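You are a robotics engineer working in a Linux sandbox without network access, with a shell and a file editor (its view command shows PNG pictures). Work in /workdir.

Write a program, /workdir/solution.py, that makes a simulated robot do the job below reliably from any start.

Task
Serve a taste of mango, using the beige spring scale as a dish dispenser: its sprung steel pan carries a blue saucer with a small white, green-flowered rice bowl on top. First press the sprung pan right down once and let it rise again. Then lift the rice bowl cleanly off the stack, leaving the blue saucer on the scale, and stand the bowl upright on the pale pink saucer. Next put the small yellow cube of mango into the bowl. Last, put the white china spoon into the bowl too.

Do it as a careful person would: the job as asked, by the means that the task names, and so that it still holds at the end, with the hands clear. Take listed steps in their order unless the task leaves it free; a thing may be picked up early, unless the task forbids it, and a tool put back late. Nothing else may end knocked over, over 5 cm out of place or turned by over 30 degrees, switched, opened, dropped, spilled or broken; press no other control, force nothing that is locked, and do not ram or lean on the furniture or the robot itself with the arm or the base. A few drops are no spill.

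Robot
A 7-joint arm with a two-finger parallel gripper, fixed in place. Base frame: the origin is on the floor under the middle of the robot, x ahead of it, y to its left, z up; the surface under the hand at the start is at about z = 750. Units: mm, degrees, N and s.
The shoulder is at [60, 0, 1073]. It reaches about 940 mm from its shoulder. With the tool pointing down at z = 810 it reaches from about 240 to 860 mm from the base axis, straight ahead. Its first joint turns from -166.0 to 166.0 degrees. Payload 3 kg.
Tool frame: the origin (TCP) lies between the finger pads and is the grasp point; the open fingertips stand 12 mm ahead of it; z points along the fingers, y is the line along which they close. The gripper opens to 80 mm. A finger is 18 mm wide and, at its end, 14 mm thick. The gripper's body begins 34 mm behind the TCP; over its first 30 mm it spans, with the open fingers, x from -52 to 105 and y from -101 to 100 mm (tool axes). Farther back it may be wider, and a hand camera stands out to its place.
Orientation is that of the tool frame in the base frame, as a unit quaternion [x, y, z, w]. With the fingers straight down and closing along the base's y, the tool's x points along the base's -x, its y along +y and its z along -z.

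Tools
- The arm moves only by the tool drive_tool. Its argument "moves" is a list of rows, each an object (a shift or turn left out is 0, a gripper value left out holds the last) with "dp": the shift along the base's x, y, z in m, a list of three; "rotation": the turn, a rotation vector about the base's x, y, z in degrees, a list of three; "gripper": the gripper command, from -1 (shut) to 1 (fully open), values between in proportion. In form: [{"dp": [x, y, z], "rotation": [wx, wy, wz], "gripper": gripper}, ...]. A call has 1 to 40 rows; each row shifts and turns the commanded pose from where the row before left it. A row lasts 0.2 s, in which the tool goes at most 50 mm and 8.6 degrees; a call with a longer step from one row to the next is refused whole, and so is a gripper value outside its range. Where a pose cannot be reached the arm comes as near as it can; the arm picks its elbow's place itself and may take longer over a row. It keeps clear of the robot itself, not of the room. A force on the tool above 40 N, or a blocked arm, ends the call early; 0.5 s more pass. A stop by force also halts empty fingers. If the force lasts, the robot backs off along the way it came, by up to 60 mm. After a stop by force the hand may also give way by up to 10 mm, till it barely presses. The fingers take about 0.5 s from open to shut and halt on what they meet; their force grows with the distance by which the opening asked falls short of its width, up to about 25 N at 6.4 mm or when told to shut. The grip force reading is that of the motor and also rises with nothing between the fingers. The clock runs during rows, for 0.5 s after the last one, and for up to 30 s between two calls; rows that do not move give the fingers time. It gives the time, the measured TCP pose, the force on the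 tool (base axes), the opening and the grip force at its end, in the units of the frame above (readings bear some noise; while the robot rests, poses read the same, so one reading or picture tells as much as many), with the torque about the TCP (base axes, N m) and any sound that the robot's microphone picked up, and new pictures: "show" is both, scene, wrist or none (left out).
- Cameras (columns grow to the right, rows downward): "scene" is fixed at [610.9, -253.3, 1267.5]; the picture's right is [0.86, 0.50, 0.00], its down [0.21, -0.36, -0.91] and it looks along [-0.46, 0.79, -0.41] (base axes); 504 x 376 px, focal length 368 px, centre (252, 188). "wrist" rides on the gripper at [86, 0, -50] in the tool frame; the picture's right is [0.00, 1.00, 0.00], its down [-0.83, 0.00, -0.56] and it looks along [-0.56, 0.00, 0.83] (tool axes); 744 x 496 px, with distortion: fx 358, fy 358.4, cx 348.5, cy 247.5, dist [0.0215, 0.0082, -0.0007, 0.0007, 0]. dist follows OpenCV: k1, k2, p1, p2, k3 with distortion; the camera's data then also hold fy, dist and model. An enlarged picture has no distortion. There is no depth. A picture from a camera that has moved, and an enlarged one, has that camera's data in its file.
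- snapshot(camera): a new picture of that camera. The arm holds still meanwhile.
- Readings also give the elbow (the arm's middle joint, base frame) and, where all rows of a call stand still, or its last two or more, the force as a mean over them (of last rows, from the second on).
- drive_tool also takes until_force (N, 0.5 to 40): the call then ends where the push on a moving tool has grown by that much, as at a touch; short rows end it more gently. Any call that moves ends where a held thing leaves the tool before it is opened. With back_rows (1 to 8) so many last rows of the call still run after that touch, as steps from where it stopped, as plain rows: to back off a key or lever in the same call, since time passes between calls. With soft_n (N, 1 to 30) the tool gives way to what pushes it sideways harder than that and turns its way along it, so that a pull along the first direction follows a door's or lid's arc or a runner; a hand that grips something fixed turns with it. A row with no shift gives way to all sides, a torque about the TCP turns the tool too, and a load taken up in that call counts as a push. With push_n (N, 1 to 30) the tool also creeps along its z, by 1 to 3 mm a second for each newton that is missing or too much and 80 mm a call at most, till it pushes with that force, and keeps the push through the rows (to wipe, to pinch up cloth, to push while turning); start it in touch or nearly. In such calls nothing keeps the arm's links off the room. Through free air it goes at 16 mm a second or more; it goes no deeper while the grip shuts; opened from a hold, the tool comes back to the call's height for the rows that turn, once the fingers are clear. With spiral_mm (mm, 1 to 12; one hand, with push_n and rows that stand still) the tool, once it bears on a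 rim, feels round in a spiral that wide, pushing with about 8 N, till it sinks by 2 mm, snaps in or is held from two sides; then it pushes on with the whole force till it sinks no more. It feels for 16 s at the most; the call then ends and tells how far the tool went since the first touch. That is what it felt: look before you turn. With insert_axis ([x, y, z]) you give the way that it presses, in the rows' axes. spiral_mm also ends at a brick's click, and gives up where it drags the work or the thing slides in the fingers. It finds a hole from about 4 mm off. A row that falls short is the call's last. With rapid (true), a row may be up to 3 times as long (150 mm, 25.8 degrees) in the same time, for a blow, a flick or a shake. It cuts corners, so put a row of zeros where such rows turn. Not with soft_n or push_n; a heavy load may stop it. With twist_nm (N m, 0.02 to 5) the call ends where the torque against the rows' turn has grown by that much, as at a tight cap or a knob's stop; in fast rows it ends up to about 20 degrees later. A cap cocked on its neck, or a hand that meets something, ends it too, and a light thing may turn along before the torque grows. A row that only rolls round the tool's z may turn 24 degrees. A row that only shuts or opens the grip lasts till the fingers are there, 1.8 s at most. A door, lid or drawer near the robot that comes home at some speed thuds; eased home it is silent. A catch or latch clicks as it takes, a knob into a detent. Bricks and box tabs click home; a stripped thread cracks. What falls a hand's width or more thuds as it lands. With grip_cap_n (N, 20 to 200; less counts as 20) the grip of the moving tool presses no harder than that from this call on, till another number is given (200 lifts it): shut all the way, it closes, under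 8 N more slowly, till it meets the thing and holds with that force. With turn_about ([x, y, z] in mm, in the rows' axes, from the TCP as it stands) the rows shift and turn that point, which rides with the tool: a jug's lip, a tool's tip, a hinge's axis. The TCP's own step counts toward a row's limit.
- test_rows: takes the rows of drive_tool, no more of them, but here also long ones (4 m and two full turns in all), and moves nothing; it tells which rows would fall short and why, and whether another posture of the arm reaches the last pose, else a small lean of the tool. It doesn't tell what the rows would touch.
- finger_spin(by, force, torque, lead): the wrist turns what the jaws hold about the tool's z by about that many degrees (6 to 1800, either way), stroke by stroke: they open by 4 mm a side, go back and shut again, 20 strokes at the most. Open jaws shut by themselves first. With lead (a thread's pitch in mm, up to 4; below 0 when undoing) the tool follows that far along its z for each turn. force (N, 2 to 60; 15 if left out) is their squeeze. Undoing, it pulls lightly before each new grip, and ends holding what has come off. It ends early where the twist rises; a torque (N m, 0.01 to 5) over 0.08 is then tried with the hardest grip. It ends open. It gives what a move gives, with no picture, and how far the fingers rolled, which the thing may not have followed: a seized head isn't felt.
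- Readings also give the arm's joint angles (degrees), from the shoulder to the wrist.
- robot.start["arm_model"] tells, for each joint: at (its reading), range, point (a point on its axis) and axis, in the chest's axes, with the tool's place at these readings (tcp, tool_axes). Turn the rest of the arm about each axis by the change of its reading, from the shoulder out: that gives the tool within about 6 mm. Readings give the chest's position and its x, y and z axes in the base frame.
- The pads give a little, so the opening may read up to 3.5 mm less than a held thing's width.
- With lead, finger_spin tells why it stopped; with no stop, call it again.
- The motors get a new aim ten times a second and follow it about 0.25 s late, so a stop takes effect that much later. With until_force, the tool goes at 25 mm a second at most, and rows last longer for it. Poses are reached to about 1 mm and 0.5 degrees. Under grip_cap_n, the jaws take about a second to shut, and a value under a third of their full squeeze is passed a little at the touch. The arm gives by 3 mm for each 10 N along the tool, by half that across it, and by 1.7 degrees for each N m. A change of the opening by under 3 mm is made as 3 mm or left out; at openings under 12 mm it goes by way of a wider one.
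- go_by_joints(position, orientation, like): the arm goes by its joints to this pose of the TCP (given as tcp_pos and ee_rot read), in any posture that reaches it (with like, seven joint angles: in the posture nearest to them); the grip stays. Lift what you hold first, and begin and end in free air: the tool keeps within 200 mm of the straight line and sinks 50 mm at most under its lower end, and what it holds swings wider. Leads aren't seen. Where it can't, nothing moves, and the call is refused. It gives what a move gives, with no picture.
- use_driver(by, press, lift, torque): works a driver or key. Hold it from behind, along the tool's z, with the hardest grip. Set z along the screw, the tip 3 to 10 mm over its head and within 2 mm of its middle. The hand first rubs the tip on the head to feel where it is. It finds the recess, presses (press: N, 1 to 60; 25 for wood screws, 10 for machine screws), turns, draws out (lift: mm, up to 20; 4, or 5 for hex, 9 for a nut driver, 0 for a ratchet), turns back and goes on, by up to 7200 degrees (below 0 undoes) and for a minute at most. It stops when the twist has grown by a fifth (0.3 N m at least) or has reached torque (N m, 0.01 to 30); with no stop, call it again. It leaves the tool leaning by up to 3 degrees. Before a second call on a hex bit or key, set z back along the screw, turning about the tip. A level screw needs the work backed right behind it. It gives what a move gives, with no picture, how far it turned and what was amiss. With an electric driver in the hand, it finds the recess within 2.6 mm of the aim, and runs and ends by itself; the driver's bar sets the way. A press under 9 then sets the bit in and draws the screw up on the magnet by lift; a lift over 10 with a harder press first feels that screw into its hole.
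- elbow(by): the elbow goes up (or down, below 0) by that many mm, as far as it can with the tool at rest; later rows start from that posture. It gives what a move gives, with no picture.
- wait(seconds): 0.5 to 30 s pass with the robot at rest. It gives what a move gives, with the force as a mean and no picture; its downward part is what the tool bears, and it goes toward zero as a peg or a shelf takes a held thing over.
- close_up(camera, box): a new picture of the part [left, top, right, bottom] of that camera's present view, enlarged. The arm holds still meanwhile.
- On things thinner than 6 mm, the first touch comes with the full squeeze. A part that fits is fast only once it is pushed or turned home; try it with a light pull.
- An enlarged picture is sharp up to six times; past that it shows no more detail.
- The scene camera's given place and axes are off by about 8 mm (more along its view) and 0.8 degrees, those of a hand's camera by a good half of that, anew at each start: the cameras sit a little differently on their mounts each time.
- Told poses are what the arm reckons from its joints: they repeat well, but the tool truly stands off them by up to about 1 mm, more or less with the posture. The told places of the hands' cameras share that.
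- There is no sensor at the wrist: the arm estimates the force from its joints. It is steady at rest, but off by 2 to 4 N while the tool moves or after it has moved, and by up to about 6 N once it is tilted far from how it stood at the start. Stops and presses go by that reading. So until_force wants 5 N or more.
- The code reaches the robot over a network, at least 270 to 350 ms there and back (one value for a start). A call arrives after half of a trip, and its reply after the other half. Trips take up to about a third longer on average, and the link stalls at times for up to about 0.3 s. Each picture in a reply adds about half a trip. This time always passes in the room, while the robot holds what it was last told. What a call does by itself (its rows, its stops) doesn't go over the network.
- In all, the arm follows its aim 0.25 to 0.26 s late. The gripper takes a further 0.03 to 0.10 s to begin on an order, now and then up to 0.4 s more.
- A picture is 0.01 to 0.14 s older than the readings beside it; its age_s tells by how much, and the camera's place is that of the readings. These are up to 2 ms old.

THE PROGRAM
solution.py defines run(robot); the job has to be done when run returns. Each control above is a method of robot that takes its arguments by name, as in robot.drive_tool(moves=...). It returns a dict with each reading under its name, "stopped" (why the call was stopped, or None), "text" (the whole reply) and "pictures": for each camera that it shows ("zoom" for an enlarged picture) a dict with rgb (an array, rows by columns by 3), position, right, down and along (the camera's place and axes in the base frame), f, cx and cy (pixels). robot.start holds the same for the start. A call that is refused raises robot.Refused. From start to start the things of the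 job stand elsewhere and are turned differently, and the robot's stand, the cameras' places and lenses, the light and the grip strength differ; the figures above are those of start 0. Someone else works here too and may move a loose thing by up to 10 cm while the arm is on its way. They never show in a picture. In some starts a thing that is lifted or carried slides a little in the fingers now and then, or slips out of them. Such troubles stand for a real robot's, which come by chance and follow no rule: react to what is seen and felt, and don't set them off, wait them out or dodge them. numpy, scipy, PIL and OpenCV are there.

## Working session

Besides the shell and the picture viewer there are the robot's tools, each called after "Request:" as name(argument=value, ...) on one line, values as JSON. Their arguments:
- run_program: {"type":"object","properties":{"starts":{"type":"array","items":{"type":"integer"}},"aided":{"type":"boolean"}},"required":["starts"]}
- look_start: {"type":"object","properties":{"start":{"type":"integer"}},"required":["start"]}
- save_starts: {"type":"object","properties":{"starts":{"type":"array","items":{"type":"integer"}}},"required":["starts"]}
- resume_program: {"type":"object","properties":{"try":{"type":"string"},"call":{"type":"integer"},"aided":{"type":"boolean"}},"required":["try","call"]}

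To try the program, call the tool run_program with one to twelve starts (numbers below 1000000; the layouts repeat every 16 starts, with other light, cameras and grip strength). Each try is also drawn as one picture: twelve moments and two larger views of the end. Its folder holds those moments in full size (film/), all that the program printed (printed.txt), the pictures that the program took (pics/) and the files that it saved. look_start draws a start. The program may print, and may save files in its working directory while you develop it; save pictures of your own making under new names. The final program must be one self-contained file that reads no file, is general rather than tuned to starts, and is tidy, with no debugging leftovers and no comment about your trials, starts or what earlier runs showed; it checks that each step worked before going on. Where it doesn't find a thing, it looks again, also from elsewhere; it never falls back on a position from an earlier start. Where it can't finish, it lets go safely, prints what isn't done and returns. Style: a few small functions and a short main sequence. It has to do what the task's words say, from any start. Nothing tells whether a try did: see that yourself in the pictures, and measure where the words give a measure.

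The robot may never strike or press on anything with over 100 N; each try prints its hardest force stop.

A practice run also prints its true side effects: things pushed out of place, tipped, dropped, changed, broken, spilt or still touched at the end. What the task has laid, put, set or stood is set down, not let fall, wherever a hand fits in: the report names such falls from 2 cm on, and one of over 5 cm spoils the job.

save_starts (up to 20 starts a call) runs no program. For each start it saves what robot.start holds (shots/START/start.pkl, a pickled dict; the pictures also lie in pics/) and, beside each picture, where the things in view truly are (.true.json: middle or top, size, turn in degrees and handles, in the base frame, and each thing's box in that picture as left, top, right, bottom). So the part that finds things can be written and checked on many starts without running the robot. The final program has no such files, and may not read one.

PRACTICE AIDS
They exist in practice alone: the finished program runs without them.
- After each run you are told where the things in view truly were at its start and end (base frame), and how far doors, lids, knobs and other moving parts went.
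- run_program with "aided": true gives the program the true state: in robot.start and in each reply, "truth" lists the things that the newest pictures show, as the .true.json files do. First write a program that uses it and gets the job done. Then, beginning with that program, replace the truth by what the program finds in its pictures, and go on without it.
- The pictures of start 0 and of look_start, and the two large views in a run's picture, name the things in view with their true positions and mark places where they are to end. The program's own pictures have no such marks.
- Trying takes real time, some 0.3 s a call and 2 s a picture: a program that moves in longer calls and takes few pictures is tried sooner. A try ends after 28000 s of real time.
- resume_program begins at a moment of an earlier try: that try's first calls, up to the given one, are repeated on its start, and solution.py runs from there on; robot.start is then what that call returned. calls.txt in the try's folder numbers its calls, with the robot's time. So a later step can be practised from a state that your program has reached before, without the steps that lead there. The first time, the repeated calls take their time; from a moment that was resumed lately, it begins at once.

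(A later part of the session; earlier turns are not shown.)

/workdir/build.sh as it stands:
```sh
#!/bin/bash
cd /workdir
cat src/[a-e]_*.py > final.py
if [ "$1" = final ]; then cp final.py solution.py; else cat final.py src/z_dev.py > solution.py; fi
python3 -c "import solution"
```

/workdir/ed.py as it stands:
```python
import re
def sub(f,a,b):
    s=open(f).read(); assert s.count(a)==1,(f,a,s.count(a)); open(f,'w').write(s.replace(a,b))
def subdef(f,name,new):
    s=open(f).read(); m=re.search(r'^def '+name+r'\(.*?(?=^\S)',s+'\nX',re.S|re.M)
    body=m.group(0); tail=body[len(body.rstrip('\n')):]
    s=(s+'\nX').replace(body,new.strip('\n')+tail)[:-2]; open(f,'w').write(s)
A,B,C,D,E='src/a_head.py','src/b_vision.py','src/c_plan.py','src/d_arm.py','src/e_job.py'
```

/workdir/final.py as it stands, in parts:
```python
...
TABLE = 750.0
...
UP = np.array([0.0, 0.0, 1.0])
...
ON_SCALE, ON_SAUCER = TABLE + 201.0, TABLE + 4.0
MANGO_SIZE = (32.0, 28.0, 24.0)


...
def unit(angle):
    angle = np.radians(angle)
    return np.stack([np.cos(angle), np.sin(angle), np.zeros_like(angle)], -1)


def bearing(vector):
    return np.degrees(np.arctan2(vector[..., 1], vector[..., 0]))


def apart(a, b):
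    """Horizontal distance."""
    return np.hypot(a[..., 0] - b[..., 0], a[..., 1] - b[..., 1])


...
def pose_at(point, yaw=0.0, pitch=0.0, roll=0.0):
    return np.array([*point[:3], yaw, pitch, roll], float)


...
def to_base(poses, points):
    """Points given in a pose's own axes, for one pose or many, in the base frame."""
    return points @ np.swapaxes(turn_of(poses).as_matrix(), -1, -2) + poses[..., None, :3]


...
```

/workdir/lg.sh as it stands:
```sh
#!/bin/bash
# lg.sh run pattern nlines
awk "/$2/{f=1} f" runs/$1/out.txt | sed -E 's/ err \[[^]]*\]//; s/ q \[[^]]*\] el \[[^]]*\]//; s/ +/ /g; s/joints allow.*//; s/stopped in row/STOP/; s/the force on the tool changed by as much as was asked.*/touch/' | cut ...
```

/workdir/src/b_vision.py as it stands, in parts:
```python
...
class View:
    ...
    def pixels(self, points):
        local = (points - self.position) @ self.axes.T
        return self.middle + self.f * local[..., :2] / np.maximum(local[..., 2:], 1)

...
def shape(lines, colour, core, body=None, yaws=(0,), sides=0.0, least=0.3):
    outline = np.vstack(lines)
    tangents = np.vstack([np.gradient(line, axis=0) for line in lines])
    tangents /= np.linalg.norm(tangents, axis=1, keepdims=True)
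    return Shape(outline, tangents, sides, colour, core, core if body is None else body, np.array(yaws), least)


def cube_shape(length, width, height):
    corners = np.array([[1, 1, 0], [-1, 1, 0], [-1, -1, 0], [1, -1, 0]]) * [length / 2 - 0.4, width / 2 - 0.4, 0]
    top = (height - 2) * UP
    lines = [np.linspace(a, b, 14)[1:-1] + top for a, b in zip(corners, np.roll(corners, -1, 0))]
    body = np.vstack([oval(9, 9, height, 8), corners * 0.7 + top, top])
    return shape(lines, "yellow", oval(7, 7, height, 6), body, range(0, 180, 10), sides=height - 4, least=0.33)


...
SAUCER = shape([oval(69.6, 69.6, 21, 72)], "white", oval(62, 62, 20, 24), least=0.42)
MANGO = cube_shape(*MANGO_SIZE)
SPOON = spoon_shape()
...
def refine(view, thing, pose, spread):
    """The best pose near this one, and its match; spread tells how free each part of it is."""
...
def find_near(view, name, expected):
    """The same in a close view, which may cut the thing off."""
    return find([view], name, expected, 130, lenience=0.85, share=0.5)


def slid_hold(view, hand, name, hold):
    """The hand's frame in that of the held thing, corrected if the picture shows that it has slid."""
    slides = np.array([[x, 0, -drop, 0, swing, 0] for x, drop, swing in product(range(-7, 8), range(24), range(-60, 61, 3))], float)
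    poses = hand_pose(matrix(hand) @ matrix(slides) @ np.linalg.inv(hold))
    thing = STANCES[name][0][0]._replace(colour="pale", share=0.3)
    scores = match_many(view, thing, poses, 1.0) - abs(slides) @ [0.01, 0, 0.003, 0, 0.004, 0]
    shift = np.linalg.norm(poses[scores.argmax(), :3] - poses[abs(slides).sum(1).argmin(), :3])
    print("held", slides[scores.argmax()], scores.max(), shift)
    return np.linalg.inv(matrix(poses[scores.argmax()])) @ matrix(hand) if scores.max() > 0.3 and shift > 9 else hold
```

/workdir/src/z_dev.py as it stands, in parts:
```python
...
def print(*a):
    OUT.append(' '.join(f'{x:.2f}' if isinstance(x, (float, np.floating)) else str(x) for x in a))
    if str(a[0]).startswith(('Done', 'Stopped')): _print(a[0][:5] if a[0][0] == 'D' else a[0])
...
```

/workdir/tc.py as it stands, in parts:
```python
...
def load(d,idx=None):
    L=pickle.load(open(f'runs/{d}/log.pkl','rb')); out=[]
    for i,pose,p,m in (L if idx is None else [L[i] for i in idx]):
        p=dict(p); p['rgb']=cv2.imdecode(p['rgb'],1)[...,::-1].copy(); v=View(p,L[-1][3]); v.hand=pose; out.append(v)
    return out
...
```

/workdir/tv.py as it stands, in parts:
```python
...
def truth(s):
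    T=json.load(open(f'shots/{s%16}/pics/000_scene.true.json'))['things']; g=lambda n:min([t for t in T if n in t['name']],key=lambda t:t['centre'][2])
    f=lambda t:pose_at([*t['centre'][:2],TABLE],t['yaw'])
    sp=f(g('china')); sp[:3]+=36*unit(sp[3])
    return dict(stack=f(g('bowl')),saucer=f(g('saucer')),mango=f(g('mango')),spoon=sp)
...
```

```bash
cd /workdir && cat src/c_plan.py src/d_arm.py
```

```text
# ---------------------------------------------------------------- keeping clear

def columns(spots, heights):
    """Points that fill upright columns standing on the table."""
    return np.vstack([spots[heights >= level] * [1, 1, 0] + (TABLE + level) * UP for level in range(4, 200, 8)])


def bare_cloth(views, points):
    return np.max([view.read(view.colours["cloth"], points) for view in views], 0)


def scale_points(views, stack):
    """Points on the scale, from its foot: the pan, and the square body turned to fit the cloth that it hides."""
    square = grid(np.zeros(3), SCALE_HALF_WIDTH, 7).reshape(-1, 3)
    footprints = to_base(np.array([pose_at(stack, yaw) for yaw in range(0, 90, 2)]), square)
    footprint = footprints[bare_cloth(views, footprints).mean(1).argmin()]
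    pan = [oval(radius, radius, height, 90)
           for radius, height in ((PAN_RADIUS, PAN_HEIGHT), (90, 204), (70, 196), (75, 219), (40, 200))]
    return np.vstack([columns(footprint, np.full(len(footprint), SCALE_HEIGHT)) - stack[:3]] + pan)


def clutter_points(views, area, known):
    """Whatever else hides the cloth, as high as the views agree on it; known holds (pose, radius) to leave out."""
    bare = ndimage.binary_opening(ndimage.binary_closing(bare_cloth(views, area) > 0.5, iterations=2), iterations=3)
    table = cv2.fillConvexPoly(np.zeros(bare.shape, np.uint8), cv2.convexHull(cv2.findNonZero(bare.astype(np.uint8))), 1)
    hidden = ndimage.binary_fill_holes(~bare & ndimage.binary_erosion(table, iterations=12))
    for pose, radius in known:
        hidden &= apart(area, pose) > radius
    hidden = ndimage.binary_opening(hidden, iterations=4)
    levels, costs = np.arange(0, 160, 6), []
    for level in levels:
        layer = area + level * UP
        shots = [np.where(view.sees(layer)[..., None], view.read(view.rgb, layer) / view.light, np.nan) for view in views]
        gaps = [np.fmin(abs(a - b).sum(2), 0.5) for a, b in combinations(shots, 2)]
        costs.append(cv2.GaussianBlur(np.mean(gaps, 0), (0, 0), 5) + level / 3000)
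    heights = ndimage.maximum_filter(ndimage.median_filter(levels[np.argmin(costs, 0)], 11) * hidden, 45) + 4
    keep = (slice(None, None, 3),) * 2
    return columns(area[keep][hidden[keep]], heights[keep][hidden[keep]])


def balls(xs, ys, zs, radius):
    return np.array([[x, y, z, radius] for x, y, z in product(xs, ys, zs)], float)


# Balls that wrap the hand, in the axes of its pose: body, box, camera, stalk and wrist.
HAND = np.vstack([
    balls([0], np.linspace(-82, 82, 11), [52], 20), balls([0], np.linspace(-76, 76, 8), [76], 28),
    balls([40], [-8, 8], [67, 80], 16), balls([-92], [0], [59], 17), balls([-68], [0], [70], 10),
    balls([-48], [0], [79], 10), balls([0], [-60, 60], [128], 32), balls([0], [0], [125, 165, 205, 250], 48),
])
NO_LOAD = np.zeros((0, 4))
HOVER = 75.0

# Points on the loose things, in their own axes.
BULK = {
    "bowl": np.vstack([oval(radius, radius, height, 48) for radius, height in ((BOWL_RADIUS, BOWL_HEIGHT), (47, 28), (25, 0))]),
    "saucer": oval(70, 70, 22, 60),
    "mango": np.vstack([MANGO.outline, MANGO.outline * [1, 1, 0]]),
    "spoon": SPOON.outline,
}


def forearm_balls(poses):
    """Centres of balls that wrap the forearm, with the elbow up and leaning a little to the right."""
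    def direction(vector):
        return vector / np.linalg.norm(vector, axis=-1, keepdims=True)

    back = turn_of(poses).as_matrix()[..., 2]
    flange, elbow = poses[:, :3] + 207 * back, SHOULDER + 200 * UP
    for _ in range(3):
        left = direction(np.cross(elbow - flange, back))
        wrist = flange + 88 * np.cross(back, left)
        line, span = direction(wrist - SHOULDER), np.linalg.norm(wrist - SHOULDER, axis=1, keepdims=True)
        along = np.minimum((span ** 2 + 327 ** 2 - 393 ** 2) / (2 * span), 327)
        right = direction(np.cross(line, UP))
        elbow = SHOULDER + along * line + np.sqrt(327 ** 2 - along ** 2) * (0.95 * np.cross(right, line) + 0.3 * right)
    return np.stack([wrist + up * direction(elbow - wrist) + side * left
                     for up, side in ((0, 0), (0, 70), (80, 70), (160, 50), (220, 0), (300, 0))], 1)


def clearance(obstacles, poses, opening, load):
    """The gap between the arm, with the balls of its load, and the nearest obstacle, for each pose."""
    fingers = balls([0], [-opening / 2 - 7, opening / 2 + 7], [-5, 8, 22], 4)
    parts = np.vstack([HAND, fingers, load])
    centres = np.concatenate([to_base(poses, parts[:, :3]), forearm_balls(poses)], 1)
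    radii = np.r_[parts[:, 3], [56] * 6]
    gaps = obstacles.query(centres, distance_upper_bound=100)[0] - radii
    over_table = centres[:, :len(HAND), 2] - HAND[:, 3] - TABLE
    return np.minimum(gaps.min(1), over_table.min(1) + 6)


def spaced(path, step, turn):
    """The path's poses after the first, at most step and turn apart, with a pause at each corner."""
    poses = []
    for a, b in zip(path, path[1:]):
        count = int(np.ceil(max(np.linalg.norm(b[:3] - a[:3]) / step, abs(b[3:] - a[3:]).sum() / turn)))
        if count:
            poses += [*np.linspace(a, b, count + 1)[1:], b]
    return np.array(poses[:-1] or path[-1:])


def routes(start, end, stack):
    """Ways between two poses, the short and low ones first: straight, round the scale or over it."""
    def outside(pose, berth):
        return pose + pose_at(max(0, berth - apart(pose, stack)) * unit(bearing(pose - stack)))

    yield [start, end]
    for height, berth in product((0, TABLE + 160, TABLE + 340), (0, 220, 280, 340)):
        first, last = outside(start, berth), outside(end, berth)
        between = [outside(pose, berth) for pose in np.linspace(first, last, 5)] if berth else [first.copy(), last.copy()]
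        for pose in between:
            pose[2] = max(start[2], end[2], height)
        yield [start, first, *between, last, end]


# ---------------------------------------------------------------- the arm and its surroundings

def rows_for(poses):
    turns = turn_of(poses[1:]) * turn_of(poses[:-1]).inv()
    return [{"dp": (shift / 1000).tolist(), "rotation": turn.tolist()}
            for shift, turn in zip(np.diff(poses[:, :3], axis=0), turns.as_rotvec(degrees=True))]


class Arm:
    """The robot, with what it knows of its camera, its load and the things around it."""

    def __init__(self, robot):
        self.robot, self.reading, self.mount = robot, robot.start, np.zeros(6)
        self.clutter, self.bulk, self.places = np.zeros((0, 3)), dict(BULK), {}
        self.load, self.taken_at = NO_LOAD, None

    @property
    def pose(self):
        frame = np.eye(4)
        frame[:3, :3] = (Rotation.from_quat(self.reading["ee_rot"]) * FINGERS_DOWN.inv()).as_matrix()
        frame[:3, 3] = self.reading["tcp_pos"]
        return hand_pose(frame)

    def look(self):
        return View(self.robot.snapshot(camera="wrist")["pictures"]["wrist"], self.mount)

    def grip(self, opening):
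        rows = [{"gripper": float(np.clip(opening / 40 - 1, -1, 1))}, {}, {}]
        self.reading = self.robot.drive_tool(moves=rows)

    def holds(self):
        return self.reading["finger_gap"] > 1.2 and self.reading["gripper_force"] > 1.2

    def has_lost_load(self):
        return len(self.load) > 0 and not self.holds()

    def follow(self, path, step=30, **options):
        """Go through these poses; False if something stopped the hand."""
        rows = rows_for(np.vstack([self.pose, spaced([self.pose, *path], step, 7.5)]))
        for first in range(0, len(rows), 40):
            self.reading = self.robot.drive_tool(moves=rows[first:first + 40], **options)
            if self.reading["stopped"]:
                return False
        return True

    def shift(self, height, step=10, **options):
        return self.follow([self.pose + pose_at(height * UP)], step, **options)

    def raise_elbow(self):
        self.reading = self.robot.elbow(by=100)

    def obstacles(self, without=None):
        things = [to_base(pose, self.bulk[name]) for name, pose in self.places.items() if name != without]
        return cKDTree(np.vstack([self.clutter] + things))

    def route(self, end):
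        """The first way to this pose that keeps clear, or else the clearest."""
        obstacles, opening, ranked = self.obstacles(), self.reading["finger_gap"], []
        enough = min(25, clearance(obstacles, np.array([self.pose, end]), opening, self.load).min() - 2)
        for path in routes(self.pose, end, self.places["stack"]):
            gap = clearance(obstacles, spaced(path, 20, 10), opening, self.load).min()
            ranked.append((min(gap, enough), path))
            if gap >= enough:
                break
        return max(ranked, key=lambda item: item[0])[1]

    def fits(self, pose):
        return clearance(self.obstacles(), pose[None], self.reading["finger_gap"], self.load)[0] > 15

    def travel(self, end):
        return self.follow(self.route(end)[1:], 25 if len(self.load) else 40)

    def choose(self, goals, hovers, costs, opening, without=None):
        """Of these poses for the hand, the clearest and handiest that the arm reaches: (hover, goal)."""
        off_middle = abs(goals[:, 3] - bearing(goals[:, :3] - SHOULDER) - WRIST_MIDDLE)
        obstacles = self.obstacles(without)
        gaps = np.min([clearance(obstacles, poses, opening, NO_LOAD) for poses in np.linspace(goals, hovers, 3)], 0)
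        turning = abs(goals[:, 3:] - self.pose[3:]).sum(1)
        merits = np.minimum(gaps, 22) - costs - turning / 60 - 2 * (turning > 8) - ramp(off_middle, 100, 140) * 3
        usable = [i for i in np.argsort(-merits) if gaps[i] > -3 and off_middle[i] < WRIST_SPAN]
        for i in usable[:12]:
            trial = self.robot.test_rows(moves=rows_for(np.array([*self.route(hovers[i]), goals[i]])))
            if "would fall short" not in trial:
                return hovers[i], goals[i]
        raise Unfinished("the hand has no clear way to it")
```

```bash
cd /workdir && cat src/e_job.py src/z_dev.py
```

```text
# ---------------------------------------------------------------- looking round

# Viewpoints as (bearing from the scale's, distance from the base, yaw from the scale's bearing, pitch).
VIEWPOINTS = ((-32, 560, 12, 15), (-4, 480, -30, 10), (8, 620, 85, 15), (30, 560, -10, 15))
VIEW_HEIGHT = TABLE + 440


def viewpoints(stack):
    return [pose_at(distance * unit(bearing(stack) + side) + VIEW_HEIGHT * UP, bearing(stack) + yaw, pitch)
            for side, distance, yaw, pitch in VIEWPOINTS]


def work_area(stack):
    """The middle of the part of the table between the scale and the robot, and its reach."""
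    return stack[:3] - 160 * unit(bearing(stack)), 560


def find_scale(arm):
    """Look for the pan with the blue saucer, first where the start's pictures suggest it."""
    everywhere = TABLE * UP, 950
    hint = find([View(picture) for picture in arm.robot.start["pictures"].values()], "stack", *everywhere, lenience=0.5)
    sweep = bearing(arm.pose) + np.array([0, -30, 30, -60, 60, -90, 90])
    for angle in ([] if hint is None else [bearing(hint)]) + [*sweep[abs(sweep) < 130]]:
        arm.follow([pose_at(570 * unit(angle) + (VIEW_HEIGHT + 40) * UP, angle)], 40)
        view = arm.look()
        stack = find([view], "stack", *everywhere)
        if stack is not None:
            return stack, view
    raise Unfinished("the scale was not found")


def survey(arm):
    """Calibrate the wrist camera and map the scale, the things of the job and all else."""
    stack, view = find_scale(arm)
    views = [view]
    for pose in viewpoints(stack):
        arm.follow([pose], 40)
        views.append(arm.look())
    arm.raise_elbow()
    middle, reach = work_area(stack)
    arm.mount = calibrate(views, grid(middle, reach, 1.5))
    stack = find(views, "stack", stack, 130)
    if stack is None:
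        raise Unfinished("the scale was not found again")
    found = {name: find(views, name, middle, reach) for name in ("saucer", "mango", "spoon")}
    found.update(stack=stack, bowl=pose_at([*stack[:2], ON_SCALE]))
    arm.places = {name: pose for name, pose in found.items() if pose is not None}
    known = [(arm.places[name], radius) for name, radius in (("stack", 125), ("saucer", 85), ("spoon", 36)) if name in arm.places]
    arm.bulk["stack"], arm.clutter = scale_points(views, stack), clutter_points(views, grid(middle, reach, 2), known)


def looks_around(arm, name):
    """Places seen for a thing: from close by first if the hand is loaded, then from all viewpoints, twice."""
    start, stack = arm.pose, arm.places["stack"]
    if len(arm.load) and name in arm.places:
        for pose in (start + pose_at(ahead * unit(start[3]) + 110 * UP) for ahead in (-100, 0, 100)):
            if arm.fits(pose) and arm.travel(pose):
                yield find_near(arm.look(), name, arm.places[name])
    for offset in ([0, 0, 0, 0, 0, 0], [-30, -30, 50, 20, -8, 0]):
        views = []
        for pose in viewpoints(stack):
            arm.travel(pose + offset)
            views.append(arm.look())
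        arm.raise_elbow()
        yield find(views, name, *work_area(stack))


def locate(arm, name):
    for place in looks_around(arm, name):
        if place is not None:
            arm.places[name] = place
            return
    raise Unfinished(f"the {name} was not found")


def line_up(arm, name, plan):
    """Hover by a thing until a fresh picture confirms the plan for it: (hover, goal), or None on losing the load."""
    view, hidden_at = None, None
    if name not in arm.places:
        locate(arm, name)
    for _ in range(8):
        hover, goal = plan(arm.places[name], view)
        if view and np.linalg.norm(hover[:3] - arm.pose[:3]) < 12 and abs(hover[3:] - arm.pose[3:]).sum() < 12:
            return hover, goal
        arrived = not arm.has_lost_load() and arm.travel(hover)
        if arm.has_lost_load():
            return None
        view = arm.look() if arrived else None
        seen = view and find_near(view, name, arm.places[name])
        if seen is not None:
            arm.places[name] = seen
        elif view and (hidden_at is None or apart(hidden_at, arm.places[name]) > 5):
            view, hidden_at = None, arm.places[name]
            locate(arm, name)
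    raise Unfinished(f"the hand could not be lined up with the {name}")


# ---------------------------------------------------------------- pressing the pan

def over_rim(stack, view):
    """The flat ends of the shut fingers 9 mm over the pan's near edge, clear of its inner slope: (hover, goal)."""
    heading = bearing(stack)
    goal = pose_at(stack[:3] - PAN_RADIUS * unit(heading) + (PAN_HEIGHT + 25) * UP, heading, -20)
    return goal + pose_at(HOVER * UP), goal


def push_to_stop(arm):
    """Push down from just over the pan until it gives no more; True if that took its whole travel."""
    rest, slack = arm.pose[2] - 9, arm.reading["ft_force"][2]
    arm.shift(-30, 3)
    depth, force, giving = 0, 0, True
    while giving and depth < PAN_TRAVEL + 8 and force < 32:
        arm.shift(-3, 1.5)
        before, depth, force = depth, rest - arm.pose[2], arm.reading["ft_force"][2] - slack
        giving = depth < PAN_TRAVEL - 3 or depth - before > 0.8
        print("press", depth, force)
    arm.shift(45, 4)
    return force > 8 and abs(depth - PAN_TRAVEL) < 5


def press_pan(arm):
    """Press the pan right down, and see that it stands at its old height again."""
    arm.grip(0)
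    for _ in range(3):
        hover, goal = line_up(arm, "stack", over_rim)
        pressed = arm.follow([goal], 10, until_force=8) and push_to_stop(arm)
        arm.follow([hover])
        if pressed:
            line_up(arm, "stack", over_rim)
            arm.places["bowl"] = pose_at([*arm.places["stack"][:2], ON_SCALE])
            return
    raise Unfinished("the pan did not go right down")


# ---------------------------------------------------------------- how each thing is taken, put and checked

def bowl_grasps():
    """One finger in and one out of the rim, leaning with the wall: (hand in the thing's axes, cost)."""
    return [(pose_at(46.7 * unit(yaw - 90 * side) + 41 * UP, yaw, 0, 15 * side), 0)
            for yaw, side in product(range(0, 360, 12), (1, -1))]


def mango_grasps():
    """Across the narrower way if there is room, leaning or a little askew if there is not."""
    return [(pose_at(shift * unit(face + skew) + 22 * UP, face + skew, pitch),
             abs(skew) / 3 + abs(pitch) / 6 + abs(shift) / 2 + face % 180 / 25)
            for face, skew, pitch, shift in product((0, 90, 180, 270), (0, -12, 12, -24, 24),
                                                    (0, -10, -18, -25, 10, 20, 30, 45), (0, -6, 6))]


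def spoon_grasps():
    """On the handle near the head, the fingertips just off the table, best with half the lean it will have in the bowl."""
    return [(pose_at([-along, 0, 13 + abs(pitch) / 9 + abs(roll) / 3], yaw, pitch, roll),
             abs(pitch + 10 * np.cos(np.radians(yaw))) / 6 + abs(roll) + (along - 43) / 2)
            for along, yaw, pitch, roll in product((43, 53), (0, 180), range(-20, 41, 10), (0, -10, 10))]


def bowl_goals(saucer, hold, width):
    """Upright in the middle of the saucer: (poses of the hand, costs)."""
    feet = np.array([pose_at([*saucer[:2], ON_SAUCER], yaw) for yaw in range(0, 360, 12)])
    return hand_pose(matrix(feet) @ hold), 0


def mango_goals(bowl, hold, width):
    """As deep in the bowl as leaves the fingers room to open, and with them straight down."""
    ahead = np.linalg.solve(hold, [0, 0, 12, 1])[0]
    hands = [pose_at(bowl[:3] - ahead * unit(yaw) + (width + 6) * UP, yaw) for yaw in range(0, 360, 12)]
    return hand_pose(matrix(np.array(hands))), 0


def spoon_goals(bowl, hold, width):
    """The head down over the mango and the handle over the rim."""
    options = product(range(0, 360, 12), ((20, 30), (10, 41)))
    heads = np.array([pose_at(bowl[:3] + 11 * unit(yaw) + height * UP, yaw, pitch) for yaw, (pitch, height) in options])
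    return hand_pose(matrix(heads) @ hold), (20 - heads[:, 4]) / 2


def bowl_served(view, bowl, released):
    """The saucer's edge shows evenly round the bowl."""
    under = pose_at([*bowl[:2], TABLE])
    saucer, score = refine(view, SAUCER._replace(colour="pale"), under, [4, 4, 0, 0, 0, 0])
    print("bowl served", saucer, score)
    return score > 0.25 and apart(saucer, under) < 12


def mango_served(view, bowl, released):
    """Yellow shows over the bowl's floor."""
    inside = bowl[:3] + (BOWL_FLOOR + 20) * UP + np.array([oval(r, r, 0, 12) for r in (5, 12, 19)])
    print("mango served", view.read(view.colours["yellow"], inside).mean())
    return view.read(view.colours["yellow"], inside).mean() > 0.25


def spoon_served(view, bowl, released):
    """The spoon shows with its head in the bowl."""
    spoon, score = refine(view, SPOON._replace(colour="pale"), released, [5, 5, 3, 6, 3, 5])
    print("spoon served", spoon - released, score)
    return score > 0.25 and apart(spoon, bowl) < 35


# opening: of the fingers on their way in; leaning: they come in along their own axis; soft: it takes a light grip;
# rise: its height over its goal while the target is looked at; sink: how far past the goal it feels for support;
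# early: how far short of the goal it may find it; slack: how far the fingers open to let go.
Item = namedtuple("Item", "name target grasps goals served opening leaning soft rise sink early slack")
SERVE_BOWL = Item("bowl", "saucer", bowl_grasps, bowl_goals, bowl_served, 34, False, False, 50, 8, 5, 22)
SERVE_MANGO = Item("mango", "bowl", mango_grasps, mango_goals, mango_served, 48, True, True, 64, 0, 5, 5)
SERVE_SPOON = Item("spoon", "bowl", spoon_grasps, spoon_goals, spoon_served, 22, True, False, 50, 3, 11, 12)


# ---------------------------------------------------------------- picking and placing

def squeeze_lightly(arm):
    """Narrow the grip by small steps until a soft thing just presses back."""
    for opening in np.arange(40, 18, -3.1):
        arm.grip(opening)
        if arm.reading["gripper_force"] > 0.8:
            break
    if arm.reading["gripper_force"] < 3:
        arm.grip(opening + 4)
        arm.grip(opening - 1.3)


def pick(arm, item):
    """Grasp and lift the item; gives the hand's frame in the item's, or None."""
    grasps, costs = map(np.array, zip(*item.grasps()))

    def plan(place, view):
        goals = hand_pose(matrix(place) @ matrix(grasps))
        back = turn_of(goals).apply(UP) if item.leaning else UP[None]
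        return arm.choose(goals, goals + np.pad(HOVER * back, ((0, 0), (0, 3))), costs, item.opening, item.name)

    arm.grip(item.opening)
    hover, goal = line_up(arm, item.name, plan)
    arm.follow([hover])
    if arm.follow([goal], 5, until_force=7) or np.linalg.norm(arm.pose[:3] - goal[:3]) < 4:
        if item.soft:
            squeeze_lightly(arm)
        else:
            arm.grip(0)
    hold = np.linalg.inv(matrix(arm.places[item.name])) @ matrix(arm.pose)
    if arm.holds():
        arm.follow([hover], 8)
    if not arm.holds():
        arm.grip(item.opening)
        arm.follow([hover], 10)
        return None
    bulk = to_base(hand_pose(np.linalg.inv(hold)), BULK[item.name][::5])
    arm.load, arm.taken_at = np.pad(bulk, ((0, 0), (0, 1))), (hover, goal)
    del arm.places[item.name]
    return hold


def let_go(arm, slack):
    """Open the fingers and lift them; where they jam, they open a little higher up."""
    width = arm.reading["finger_gap"]
    for _ in range(3):
        arm.grip(width + slack)
        if arm.reading["finger_gap"] > width + slack - 1:
            break
        arm.grip(width)
        arm.shift(4)
    arm.load = NO_LOAD
    arm.shift(HOVER)


def put(arm, item, hold):
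    """Carry the item to its target and set it down by touch; gives its pose where it left the fingers."""
    seen_hold = hold

    def plan(target, view):
        nonlocal seen_hold
        if view and not item.soft:
            seen_hold = slid_hold(view, arm.pose, item.name, hold)
        width = arm.reading["finger_gap"]
        goals, costs = item.goals(target, seen_hold, width)
        return arm.choose(goals, goals + pose_at(item.rise * UP), costs, width, item.target if item.soft else None)

    for allowance in (0, 10, 20):
        lined_up = line_up(arm, item.target, plan)
        if lined_up:
            hover, goal = lined_up
            if arm.follow([hover]) and arm.follow([goal + pose_at(14 * UP)], 5, until_force=6):
                arm.follow([goal - pose_at(item.sink * UP)], 2, until_force=5)
        if arm.has_lost_load() or arm.pose[2] - goal[2] < item.early + allowance:
            released = hand_pose(matrix(arm.pose) @ np.linalg.inv(seen_hold))
            let_go(arm, item.slack)
            return released
        arm.follow([hover], 10)
    raise Unfinished(f"the {item.name} could not be set down")


def is_served(arm, item, released):
    """Look down on the bowl, from two sides if need be, and tell whether the item has ended up right."""
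    spot, yaws = arm.places[item.target], np.arange(0, 360, 12)
    for _ in range(2):
        poses = hand_pose(matrix(np.array([pose_at([*spot[:2], TABLE + 150] + 40 * unit(yaw), yaw, 5) for yaw in yaws])))
        arm.travel(arm.choose(poses, poses, 0, arm.reading["finger_gap"])[0])
        view = arm.look()
        bowl = find_near(view, "bowl", spot)
        if bowl is not None:
            arm.places["bowl"] = bowl
            if item.served(view, bowl, released):
                return True
        yaws = yaws[abs(wrap(yaws - arm.pose[3])) > 50]
    return False


def serve(arm, item):
    """Take the item to its target; one that goes astray is looked for and taken again."""
    for _ in range(8):
        hold = pick(arm, item)
        if hold is None:
            continue
        if is_served(arm, item, put(arm, item, hold)):
            return
    raise Unfinished(f"the {item.name} kept going astray")


def serve_bowl(arm):
    serve(arm, SERVE_BOWL)
    arm.travel(viewpoints(arm.places["stack"])[1])
    if find([arm.look()], "stack", arm.places["stack"], 30) is None:
        locate(arm, "stack")


def withdraw(arm):
    """Put back whatever is still held, and take the hand clear."""
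    if len(arm.load) and arm.holds():
        hover, goal = arm.taken_at
        arm.travel(hover)
        arm.follow([goal], 4, until_force=6)
        let_go(arm, 15)
    if "stack" in arm.places:
        arm.travel(viewpoints(arm.places["stack"])[1])


def run(robot):
    arm = Arm(robot)
    steps = [
        ("look over the table", survey),
        ("press the pan down and let it rise", press_pan),
        ("stand the bowl on the pink saucer, leaving the blue one", serve_bowl),
        ("put the mango into the bowl", lambda arm: serve(arm, SERVE_MANGO)),
        ("put the spoon into the bowl", lambda arm: serve(arm, SERVE_SPOON)),
    ]
    try:
        while steps:
            steps[0][1](arm)
            steps.pop(0)
        print("Done: the bowl stands on the pink saucer with the mango and the spoon in it.")
    except (Unfinished, robot.Refused) as trouble:
        print(f"Stopped, as {trouble}. Not done: {'; '.join(name for name, _ in steps)}.")
    withdraw(arm)


# ---- development logging
import pickle, time, re
np.set_printoptions(precision=1, suppress=True, linewidth=200)
LOG, OUT, NOTES = [], [], []
def _wrap(owner, name, show):
    fn = getattr(owner, name) if owner else globals()[name]
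    def inner(*a, **k):
        r = fn(*a, **k); m = show(r, *a, **k)
        if m: OUT.append(m)
        return r
    setattr(owner, name, inner) if owner else globals().__setitem__(name, inner)
_print = print
def print(*a):
    OUT.append(' '.join(f'{x:.2f}' if isinstance(x, (float, np.floating)) else str(x) for x in a))
    if str(a[0]).startswith(('Done', 'Stopped')): _print(a[0][:5] if a[0][0] == 'D' else a[0])
_names = {id(t.outline): f'{k}{i if k == "mango" else ""}' for k, v in STANCES.items() for i, (t, _) in enumerate(v)}
def _look(r, arm):
    p = dict(r.picture); p['rgb'] = cv2.imencode('.jpg', p['rgb'][..., ::-1], [1, 97])[1]
    LOG.append((len(LOG), arm.pose, p, arm.mount.copy())); return f'look #{len(LOG) - 1}'
def _state(arm):
    r = arm.reading; s = r['stopped'] or ''
    if 'left the tool' in s: NOTES.append(f"SLIP z{arm.pose[2]:.0f}")
    elif s and 'as much as was asked' not in s: NOTES.append(s[:60])
    return f"F {r['ft_force']} gap {r['finger_gap']} {r['gripper_force']} q {np.round(r['joint angles']).astype(int)} el {np.round(r['elbow']).astype(int)} {r.get('heard') or ''} {s[:75]}"
_wrap(Arm, 'look', _look)
_wrap(Arm, 'follow', lambda r, arm, path, *a, **k: f"t{arm.reading['clock']} go({len(path)}) {path[-1]} err {(arm.pose - path[-1])[:3]} " + _state(arm))
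_wrap(Arm, 'raise_elbow', lambda r, arm: f"t{arm.reading['clock']} elbow " + _state(arm))
_wrap(Arm, 'grip', lambda r, arm, o: f"grip {o:.1f}: {arm.reading['finger_gap']} {arm.reading['gripper_force']}")
_wrap(Arm, 'choose', lambda r, arm, g, h, c, o, w=None: f"choose {r[1]} gap {clearance(arm.obstacles(w), r[1][None], o, NO_LOAD)}")
_wrap(None, 'search', lambda r, v, th, c, reach: r and f"  search {_names[id(th.outline)]} {reach}: " + '; '.join(f'{p[:4]} {s:.2f}' for p, s in r[:2]))
_wrap(None, 'survey', lambda r, arm: f"SURVEY {arm.mount} {arm.places}")
def _step(n):
    def show(r, arm, item, *a):
        ok = r is not None and bool(np.any(r))
        if not ok: NOTES.append(f'{n} {item.name} no')
        return f"== {n} {item.name}: {ok}"
    return show
for _n in ('pick', 'put', 'is_served'): _wrap(None, _n, _step(_n))
_wrap(None, 'locate', lambda r, arm, name: NOTES.append(f'locate {name}') or f"== located {name} {arm.places[name]}")
_wrap(None, 'slid_hold', lambda r, v, h, name, hold: None if r is hold else NOTES.append(f'slid {name}'))
_run = run
def run(robot):
    try: _run(robot)
    finally:
        pickle.dump(LOG, open('log.pkl', 'wb')); open('out.txt', 'w').write('\n'.join(OUT) + '\n')
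        if NOTES: _print(', '.join(NOTES))
```

```bash
cd /workdir && ls runs | tail -20; cat sheet.py tc.py | head -70; grep -n -B6 "bowl served" runs/012*/out.txt | cut -c1-220
```

```text
008_start12
008_start7
009_start12
009_start7
010_start0
010_start1
010_start12
010_start7
011_start12
011_start2
011_start3
011_start4
011_start5
011_start6
012_start12
012_start14
012_start2
012_start3
013_start2
013_start3
import sys,pickle,cv2,numpy as np
d=sys.argv[1]; L=pickle.load(open(f'runs/{d}/log.pkl','rb')); ims=[]
for i in map(int,sys.argv[2:]):
    im=cv2.imdecode(L[i][2]['rgb'],1); cv2.putText(im,str(i),(5,25),0,0.9,(0,255,0),2); ims.append(im)
n=2 if len(ims)>1 else 1
while len(ims)%n: ims.append(ims[0]*0)
cv2.imwrite('v/a.png',np.vstack([np.hstack(ims[i:i+n]) for i in range(0,len(ims),n)]))
import pickle,time,sys
from final import *
from tv import truth
np.set_printoptions(precision=1,suppress=True,linewidth=200)
def load(d,idx=None):
    L=pickle.load(open(f'runs/{d}/log.pkl','rb')); out=[]
    for i,pose,p,m in (L if idx is None else [L[i] for i in idx]):
        p=dict(p); p['rgb']=cv2.imdecode(p['rgb'],1)[...,::-1].copy(); v=View(p,L[-1][3]); v.hand=pose; out.append(v)
    return out
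def hmap(P,mid,reach):
    im=np.zeros((int(reach)+1,int(reach)+1),np.uint8)
    for p in P[np.argsort(P[:,2])]:
        i,j=((p[:2]-mid[:2]+reach)/2).astype(int); im[max(i-2,0):i+2,max(j-2,0):j+2]=min(255,(p[2]-TABLE)*1.2+20)
    return im
def picture(views,P,mid,reach):
    area=grid(mid,reach,2); c=[v.read(v.colours['cloth'],area) for v in views]; k=np.argmax([cv2.blur(x,(25,25)) for x in c],0)
    base=np.take_along_axis(np.array([v.read(v.rgb,area) for v in views]),k[None,...,None],0)[0].astype(np.uint8)[...,::-1]//2
    h=hmap(P,mid,reach); col=cv2.applyColorMap(h,cv2.COLORMAP_JET); base[h>0]=col[h>0]; return base
if __name__=='__main__':
  ims=[]
  for d in sys.argv[1:]:
    s=int(d.split('start')[1]); T=truth(s); views=load(d,range(5))
    mid,reach=work_area(T['stack'])
    P=np.vstack([scale_points(views,T['stack'])+T['stack'][:3],clutter_points(views,grid(mid,reach,2),[(T['stack'],125),(T['saucer'],85),(T['spoon'],36)])])
    ims.append(picture(views,P,mid,reach))
    class R:
        start=dict(tcp_pos=[300,400,1200],ee_rot=[0,1,0,0],finger_gap=48)
        def test_rows(s,moves): return {}
    arm=Arm(R()); arm.clutter=P; arm.bulk['stack']=P[:0]; arm.places=dict(T)
    for item in (SERVE_MANGO,SERVE_SPOON):
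        grasps,costs=map(np.array,zip(*item.grasps())); goals=hand_pose(matrix(T[item.name])@matrix(grasps)); back=turn_of(goals).apply(UP); t=time.time()
        h,g=arm.choose(goals,goals+np.pad(HOVER*back,((0,0),(0,3))),costs,item.opening,item.name)
        r=arm.route(h); print(item.name,T[item.name],g,clearance(arm.obstacles(item.name),np.array([g,h]),item.opening,NO_LOAD),len(r),clearance(arm.obstacles(),spaced(r,20,10),48,NO_LOAD).min())
  cv2.imwrite('v/a.png',np.hstack(ims))
runs/012_start12/out.txt-87-== put bowl: True
runs/012_start12/out.txt-88-choose [497.  252.4 900.   60.    5.    0. ] gap [187.8]
runs/012_start12/out.txt-89-t114.7 go(1) [497.  252.4 900.   60.    5.    0. ] err [-0.   0.6  0.8] F [-0.3, -1.0, -0.9] gap 27.3 0.1 q [ 41  10 -10 133  -1  42 -28] el [ 172   77 1370]  
runs/012_start12/out.txt-90-look #9
runs/012_start12/out.txt-91-  search bowl 130: [477.4 219.8 754.    0. ] 1.07; [470.7 209.  754.    0. ] 0.35
runs/012_start12/out.txt-92-  search bowl 130: [477.8 222.6 750.    0. ] 0.48; [475.  209.5 750.    0. ] 0.38
runs/012_start12/out.txt:93:bowl served [482.8 225.7 750.    0.    0.    0. ] 0.47
--
runs/012_start14/out.txt-89-== put bowl: True
runs/012_start14/out.txt-90-choose [537.4 265.7 900.   60.    5.    0. ] gap [187.8]
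runs/012_start14/out.txt-91-t116.2 go(1) [537.4 265.7 900.   60.    5.    0. ] err [-0.3  0.3  0.7] F [-0.6, 0.1, 0.2] gap 27.6 0.1 q [ 46  16 -16 125   2  44 -32] el [ 191  101 1355]  
runs/012_start14/out.txt-92-look #9
runs/012_start14/out.txt-93-  search bowl 130: [516.9 231.8 754.    0. ] 1.06; [502.7 221.2 754.    0. ] 0.20
runs/012_start14/out.txt-94-  search bowl 130: [516.9 234.1 750.    0. ] 0.51; [509.2 225.6 750.    0. ] 0.35
runs/012_start14/out.txt:95:bowl served [522.  238.4 750.    0.    0.    0. ] 0.49
--
runs/012_start2/out.txt-91-== put bowl: True
runs/012_start2/out.txt-92-choose [271.7 344.8 900.   60.    5.    0. ] gap [187.8]
runs/012_start2/out.txt-93-t117.0 go(1) [271.7 344.8 900.   60.    5.    0. ] err [ 0.1 -0.1 -0.2] F [0.9, 0.7, -1.4] gap 24.8 0.1 q [ 66  -4  -8 152  -1  38  -1] el [  94   50 1394]  
runs/012_start2/out.txt-94-look #9
runs/012_start2/out.txt-95-  search bowl 130: [251.8 313.7 754.    0. ] 1.01; [246.7 300.8 754.    0. ] 0.34
runs/012_start2/out.txt-96-  search bowl 130: [252.7 317.4 750.    0. ] 0.48; [246.9 300.  750.    0. ] 0.25
runs/012_start2/out.txt:97:bowl served [257.6 322.1 750.    0.    0.    0. ] 0.46
--
runs/012_start3/out.txt-89-== put bowl: True
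runs/012_start3/out.txt-90-choose [454.3 365.2 900.   60.    5.    0. ] gap [187.8]
runs/012_start3/out.txt-91-t116.1 go(1) [454.3 365.2 900.   60.    5.    0. ] err [-0.3  0.4  0.2] F [-0.3, -1.2, 0.3] gap 27.4 0.0 q [ 49  15  -6 126   1  45 -17] el [ 172  115 1357]  
runs/012_start3/out.txt-92-look #9
runs/012_start3/out.txt-93-  search bowl 130: [432.1 332.7 754.    0. ] 1.03; [420.1 320.1 754.    0. ] 0.19
runs/012_start3/out.txt-94-  search bowl 130: [432.4 335.1 750.    0. ] 0.50; [428.  323.8 750.    0. ] 0.29
runs/012_start3/out.txt:95:bowl served [436.9 338.1 750.    0.    0.    0. ] 0.45
```

```bash
cd /workdir && cat > tb.py <<'E'
import sys
from tc import *
ims=[]
for d in sys.argv[1:]:
    v=load(d,[9])[0]; T=truth(int(d.split('start')[1]))
    bowl=find_near(v,'bowl',T['saucer']); print(d,bowl,T['saucer'])
    im=cv2.resize(v.rgb[...,::-1].astype(np.uint8),None,fx=2,fy=2)
    for p in v.pixels(to_base(pose_at([*bowl[:2],TABLE]),SAUCER.outline)): cv2.circle(im,tuple(((p+.5)*2).astype(int)),1,(0,255,0),-1)
    c=((v.pixels(bowl[:3]+40*UP))*2).astype(int); ims.append(im[max(0,c[1]-300):max(0,c[1]-300)+600,c[0]-330:c[0]+330])
cv2.imwrite('v/a.png',np.hstack(ims))
E
python3 tb.py 012_start2 012_start12
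```

```text
012_start2 [251.8 313.7 754.    0.    0.    0. ] [252. 309. 750.  69.   0.   0.]
012_start12 [477.4 219.8 754.    0.    0.    0. ] [ 478.  216.  750. -106.    0.    0.]
```

View /workdir/v/a.png

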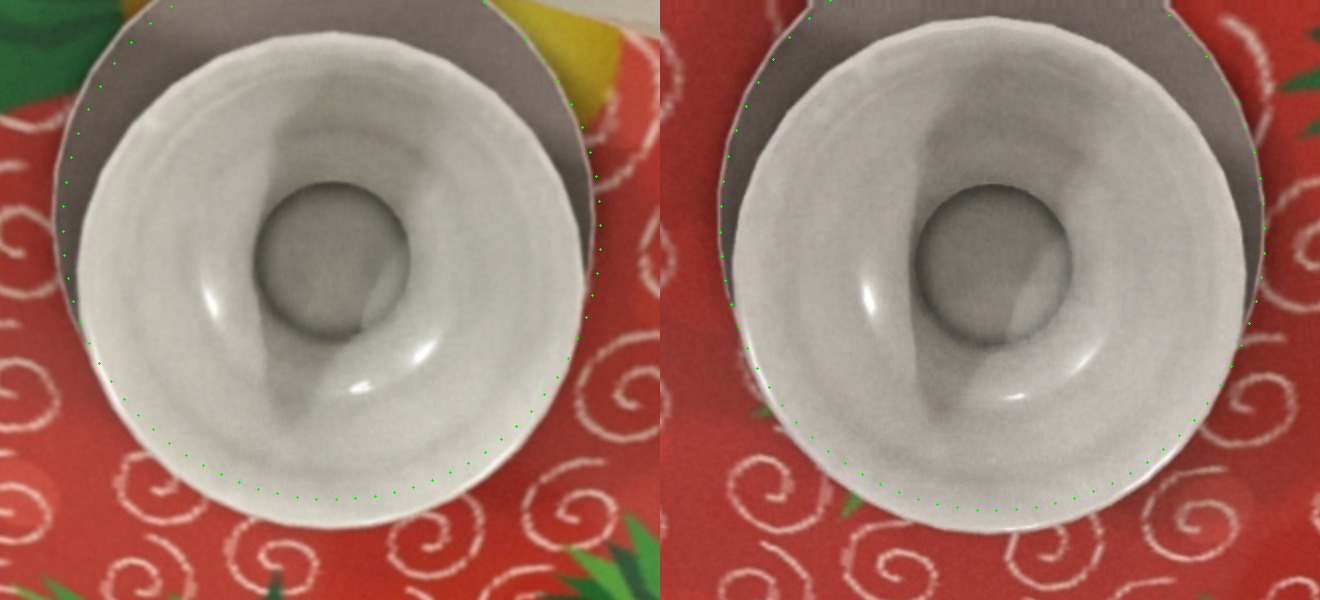

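```bash
cd /workdir && cat > e1.py <<'E'
from ed import *
sub(B,'''MANGO = cube_shape(*MANGO_SIZE)''','''HALF_SAUCER = shape([np.roll(SAUCER.outline, 16, 0)[:33]], "pale", np.roll(SAUCER.core, 5, 0)[:11])
MANGO = cube_shape(32, 28, 24)''')
sub(A,'''MANGO_SIZE = (32.0, 28.0, 24.0)
''','')
subdef(E,'bowl_served','''
def bowl_served(view, bowl, released):
    """The near half of the saucer's edge, which the bowl does not hide, shows evenly round it."""
    under = pose_at([*bowl[:2], TABLE], bearing(view.position - bowl[:3]))
    saucer, score = refine(view, HALF_SAUCER._replace(share=0.6), under, [4, 4, 0, 0, 0, 0])
    print("bowl served", saucer, score)
    return score > 0.3 and apart(saucer, under) < 10
''')
sub(E,'TABLE + 150] + 40 * unit(yaw)','TABLE + 150] + 22 * unit(yaw)')
sub(B,'shift > 9 else','shift > 11 else')
sub(E,'''    for _ in range(8):
        hold = pick''','''    for _ in range(15):
        hold = pick''')
E
python3 e1.py && ./build.sh && cat > tb2.py <<'E'
import sys
from tc import *
for d in sys.argv[1:]:
    v=load(d,[9])[0]; T=truth(int(d.split('start')[1]))
    bowl=find_near(v,'bowl',T['saucer']); print(d,bowl,T['saucer']); bowl_served(v,bowl,None)
E
python3 tb2.py 012_start2 012_start12 012_start3 012_start14; ./lg.sh 012_start3 "SURVEY" 150 170 | sed -n 18,70p
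```

```text
012_start2 [251.8 313.7 754.    0.    0.    0. ] [252. 309. 750.  69.   0.   0.]
bowl served [ 252.2  310.1  750.  -122.7    0.     0. ] 0.8459688576076632
012_start12 [477.4 219.8 754.    0.    0.    0. ] [ 478.  216.  750. -106.    0.    0.]
bowl served [ 476.6  217.6  750.  -125.9    0.     0. ] 0.9945323149021702
012_start3 [432.1 332.7 754.    0.    0.    0. ] [ 436.  330.  750. -112.    0.    0.]
bowl served [ 434.9  330.5  750.  -121.2    0.     0. ] 0.8521181931511924
012_start14 [516.9 231.8 754.    0.    0.    0. ] [518. 230. 750.  99.   0.   0.]
bowl served [ 517.2  231.3  750.  -126.2    0.     0. ] 0.8488815216017926
t74.7 go(1) [ 365.2 551.6 1001.9 56.7 -20.9 0.1] F [0.9, -1.1, 0.5] gap 0.0 16.2 
t76.4 go(1) [ 365.6 550.6 1062. 56.4 -20. 0. ] F [-1.1, -0.4, 0.6] gap 0.0 16.3 
t77.5 go(1) [ 365.6 550.6 1062. 56.4 -20. 0. ] F [-0.5, -0.2, 0.8] gap 0.0 16.4 
look #6
 search stack 130: [423.8 638.1 750. 0. ] 0.29; [331.2 554.8 750. 0. ] 0.06
grip 34.0: 34.0 0.0
choose [383.4 661.4 992. 60. 0. -15. ] gap [9.8]
t82.8 go(1) [ 383.4 661.4 1067. 60. 0. -15. ] F [-0.1, 0.8, -1.0] gap 34.0 0.1 
look #7
 search bowl 130: [423.1 637.6 951. 0. ] 0.99; [560.6 680.2 951. 0. ] 0.24
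 search bowl 130: [513.4 653.6 754. 0. ] 0.33; [488.3 679.5 754. 0. ] 0.31
 search bowl 130: [499.9 690. 750. 0. ] 0.32; [507. 667.1 750. 0. ] 0.32
choose [382.7 660.9 992. 60. 0. -15. ] gap [9.5]
t86.4 go(1) [ 382.7 660.9 1067. 60. 0. -15. ] F [0.1, 0.8, -0.4] gap 34.0 0.0 
t90.5 go(1) [382.7 660.9 992. 60. 0. -15. ] F [-0.8, 0.9, -1.2] gap 34.0 0.0 
grip 0.0: 5.6 20.7
t95.0 go(1) [ 382.7 660.9 1067. 60. 0. -15. ] F [1.7, 1.2, -1.7] gap 5.6 21.4 
== pick bowl: True
choose [393.3 353.2 794.7 59.5 -0.1 -15. ] gap [17.3]
t100.9 go(5) [393.3 353.2 844.7 59.5 -0.1 -15. ] F [0.2, 0.1, -0.9] gap 5.3 21.3 
look #8
 search saucer 130: [434.3 330.5 750. 0. ] 0.58; [547.4 374. 750. 0. ] 0.16
held [ 1. 0. -9. 0. 0. 0.] 0.51 9.06
choose [390.8 353.9 803.4 59.5 -0.1 -15. ] gap [23.2]
t104.4 go(1) [390.8 353.9 853.4 59.5 -0.1 -15. ] F [0.3, 0.0, -1.4] gap 5.3 21.0 
t106.8 go(1) [390.8 353.9 817.4 59.5 -0.1 -15. ] F [1.0, 1.1, -0.7] gap 5.3 21.0 
t110.0 go(1) [390.8 353.9 795.4 59.5 -0.1 -15. ] F [0.3, 0.3, 1.0] gap 5.3 21.2 STOP 11: touch
grip 27.3: 27.4 0.1
t114.1 go(1) [390.5 354.1 876.9 59.4 -0.3 -15. ] F [0.1, -0.1, -1.1] gap 27.4 0.1 
== put bowl: True
choose [454.3 365.2 900. 60. 5. 0. ] gap [187.8]
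t116.1 go(1) [454.3 365.2 900. 60. 5. 0. ] F [-0.3, -1.2, 0.3] gap 27.4 0.0 
look #9
 search bowl 130: [432.1 332.7 754. 0. ] 1.03; [420.1 320.1 754. 0. ] 0.19
 search bowl 130: [432.4 335.1 750. 0. ] 0.50; [428. 323.8 750. 0. ] 0.29
bowl served [436.9 338.1 750. 0. 0. 0. ] 0.45
== is_served bowl: True
t121.0 go(1) [ 292.8 380.3 1190. 26.4 10. 0. ] F [-0.3, 0.3, 0.3] gap 27.4 0.0 
look #10
 search stack 30: [424.7 639.9 750. 0. ] 0.32; [395.9 648.6 750. 0. ] 0.12
grip 48.0: 48.5 0.0
choose [244. 674.4 772. -5.6 0. 0. ] gap [31.9]
t131.6 go(8) [244. 674.4 847. -5.6 0. 0. ] F [0.1, 1.1, 0.4] gap 48.5 0.1 
look #11
 search mango0 130: [244.2 676.1 750. 86.2] 0.79; [277.3 582.1 750. 42.6] 0.13
 search mango1 130: [242.3 676.4 750. 84.9] 0.74; [274.2 586.6 750. 14.5] 0.15
 search mango2 130: [239.2 677.5 750. 84.1] 0.66; [228.2 734.4 750. 44.1] 0.13
choose [244.2 676.1 772. -3.8 0. 0. ] gap [32.]
t136.8 go(1) [244.2 676.1 847. -3.8 0. 0. ] F [-0.2, -1.0, 1.3] gap 48.5 0.2 
t140.7 go(1) [244.2 676.1 772. -3.8 0. 0. ] F [1.5, 0.2, 0.4] gap 48.5 0.1 
grip 40.0: 40.3 0.1
grip 36.9: 37.3 0.0
grip 33.8: 33.3 0.1
```

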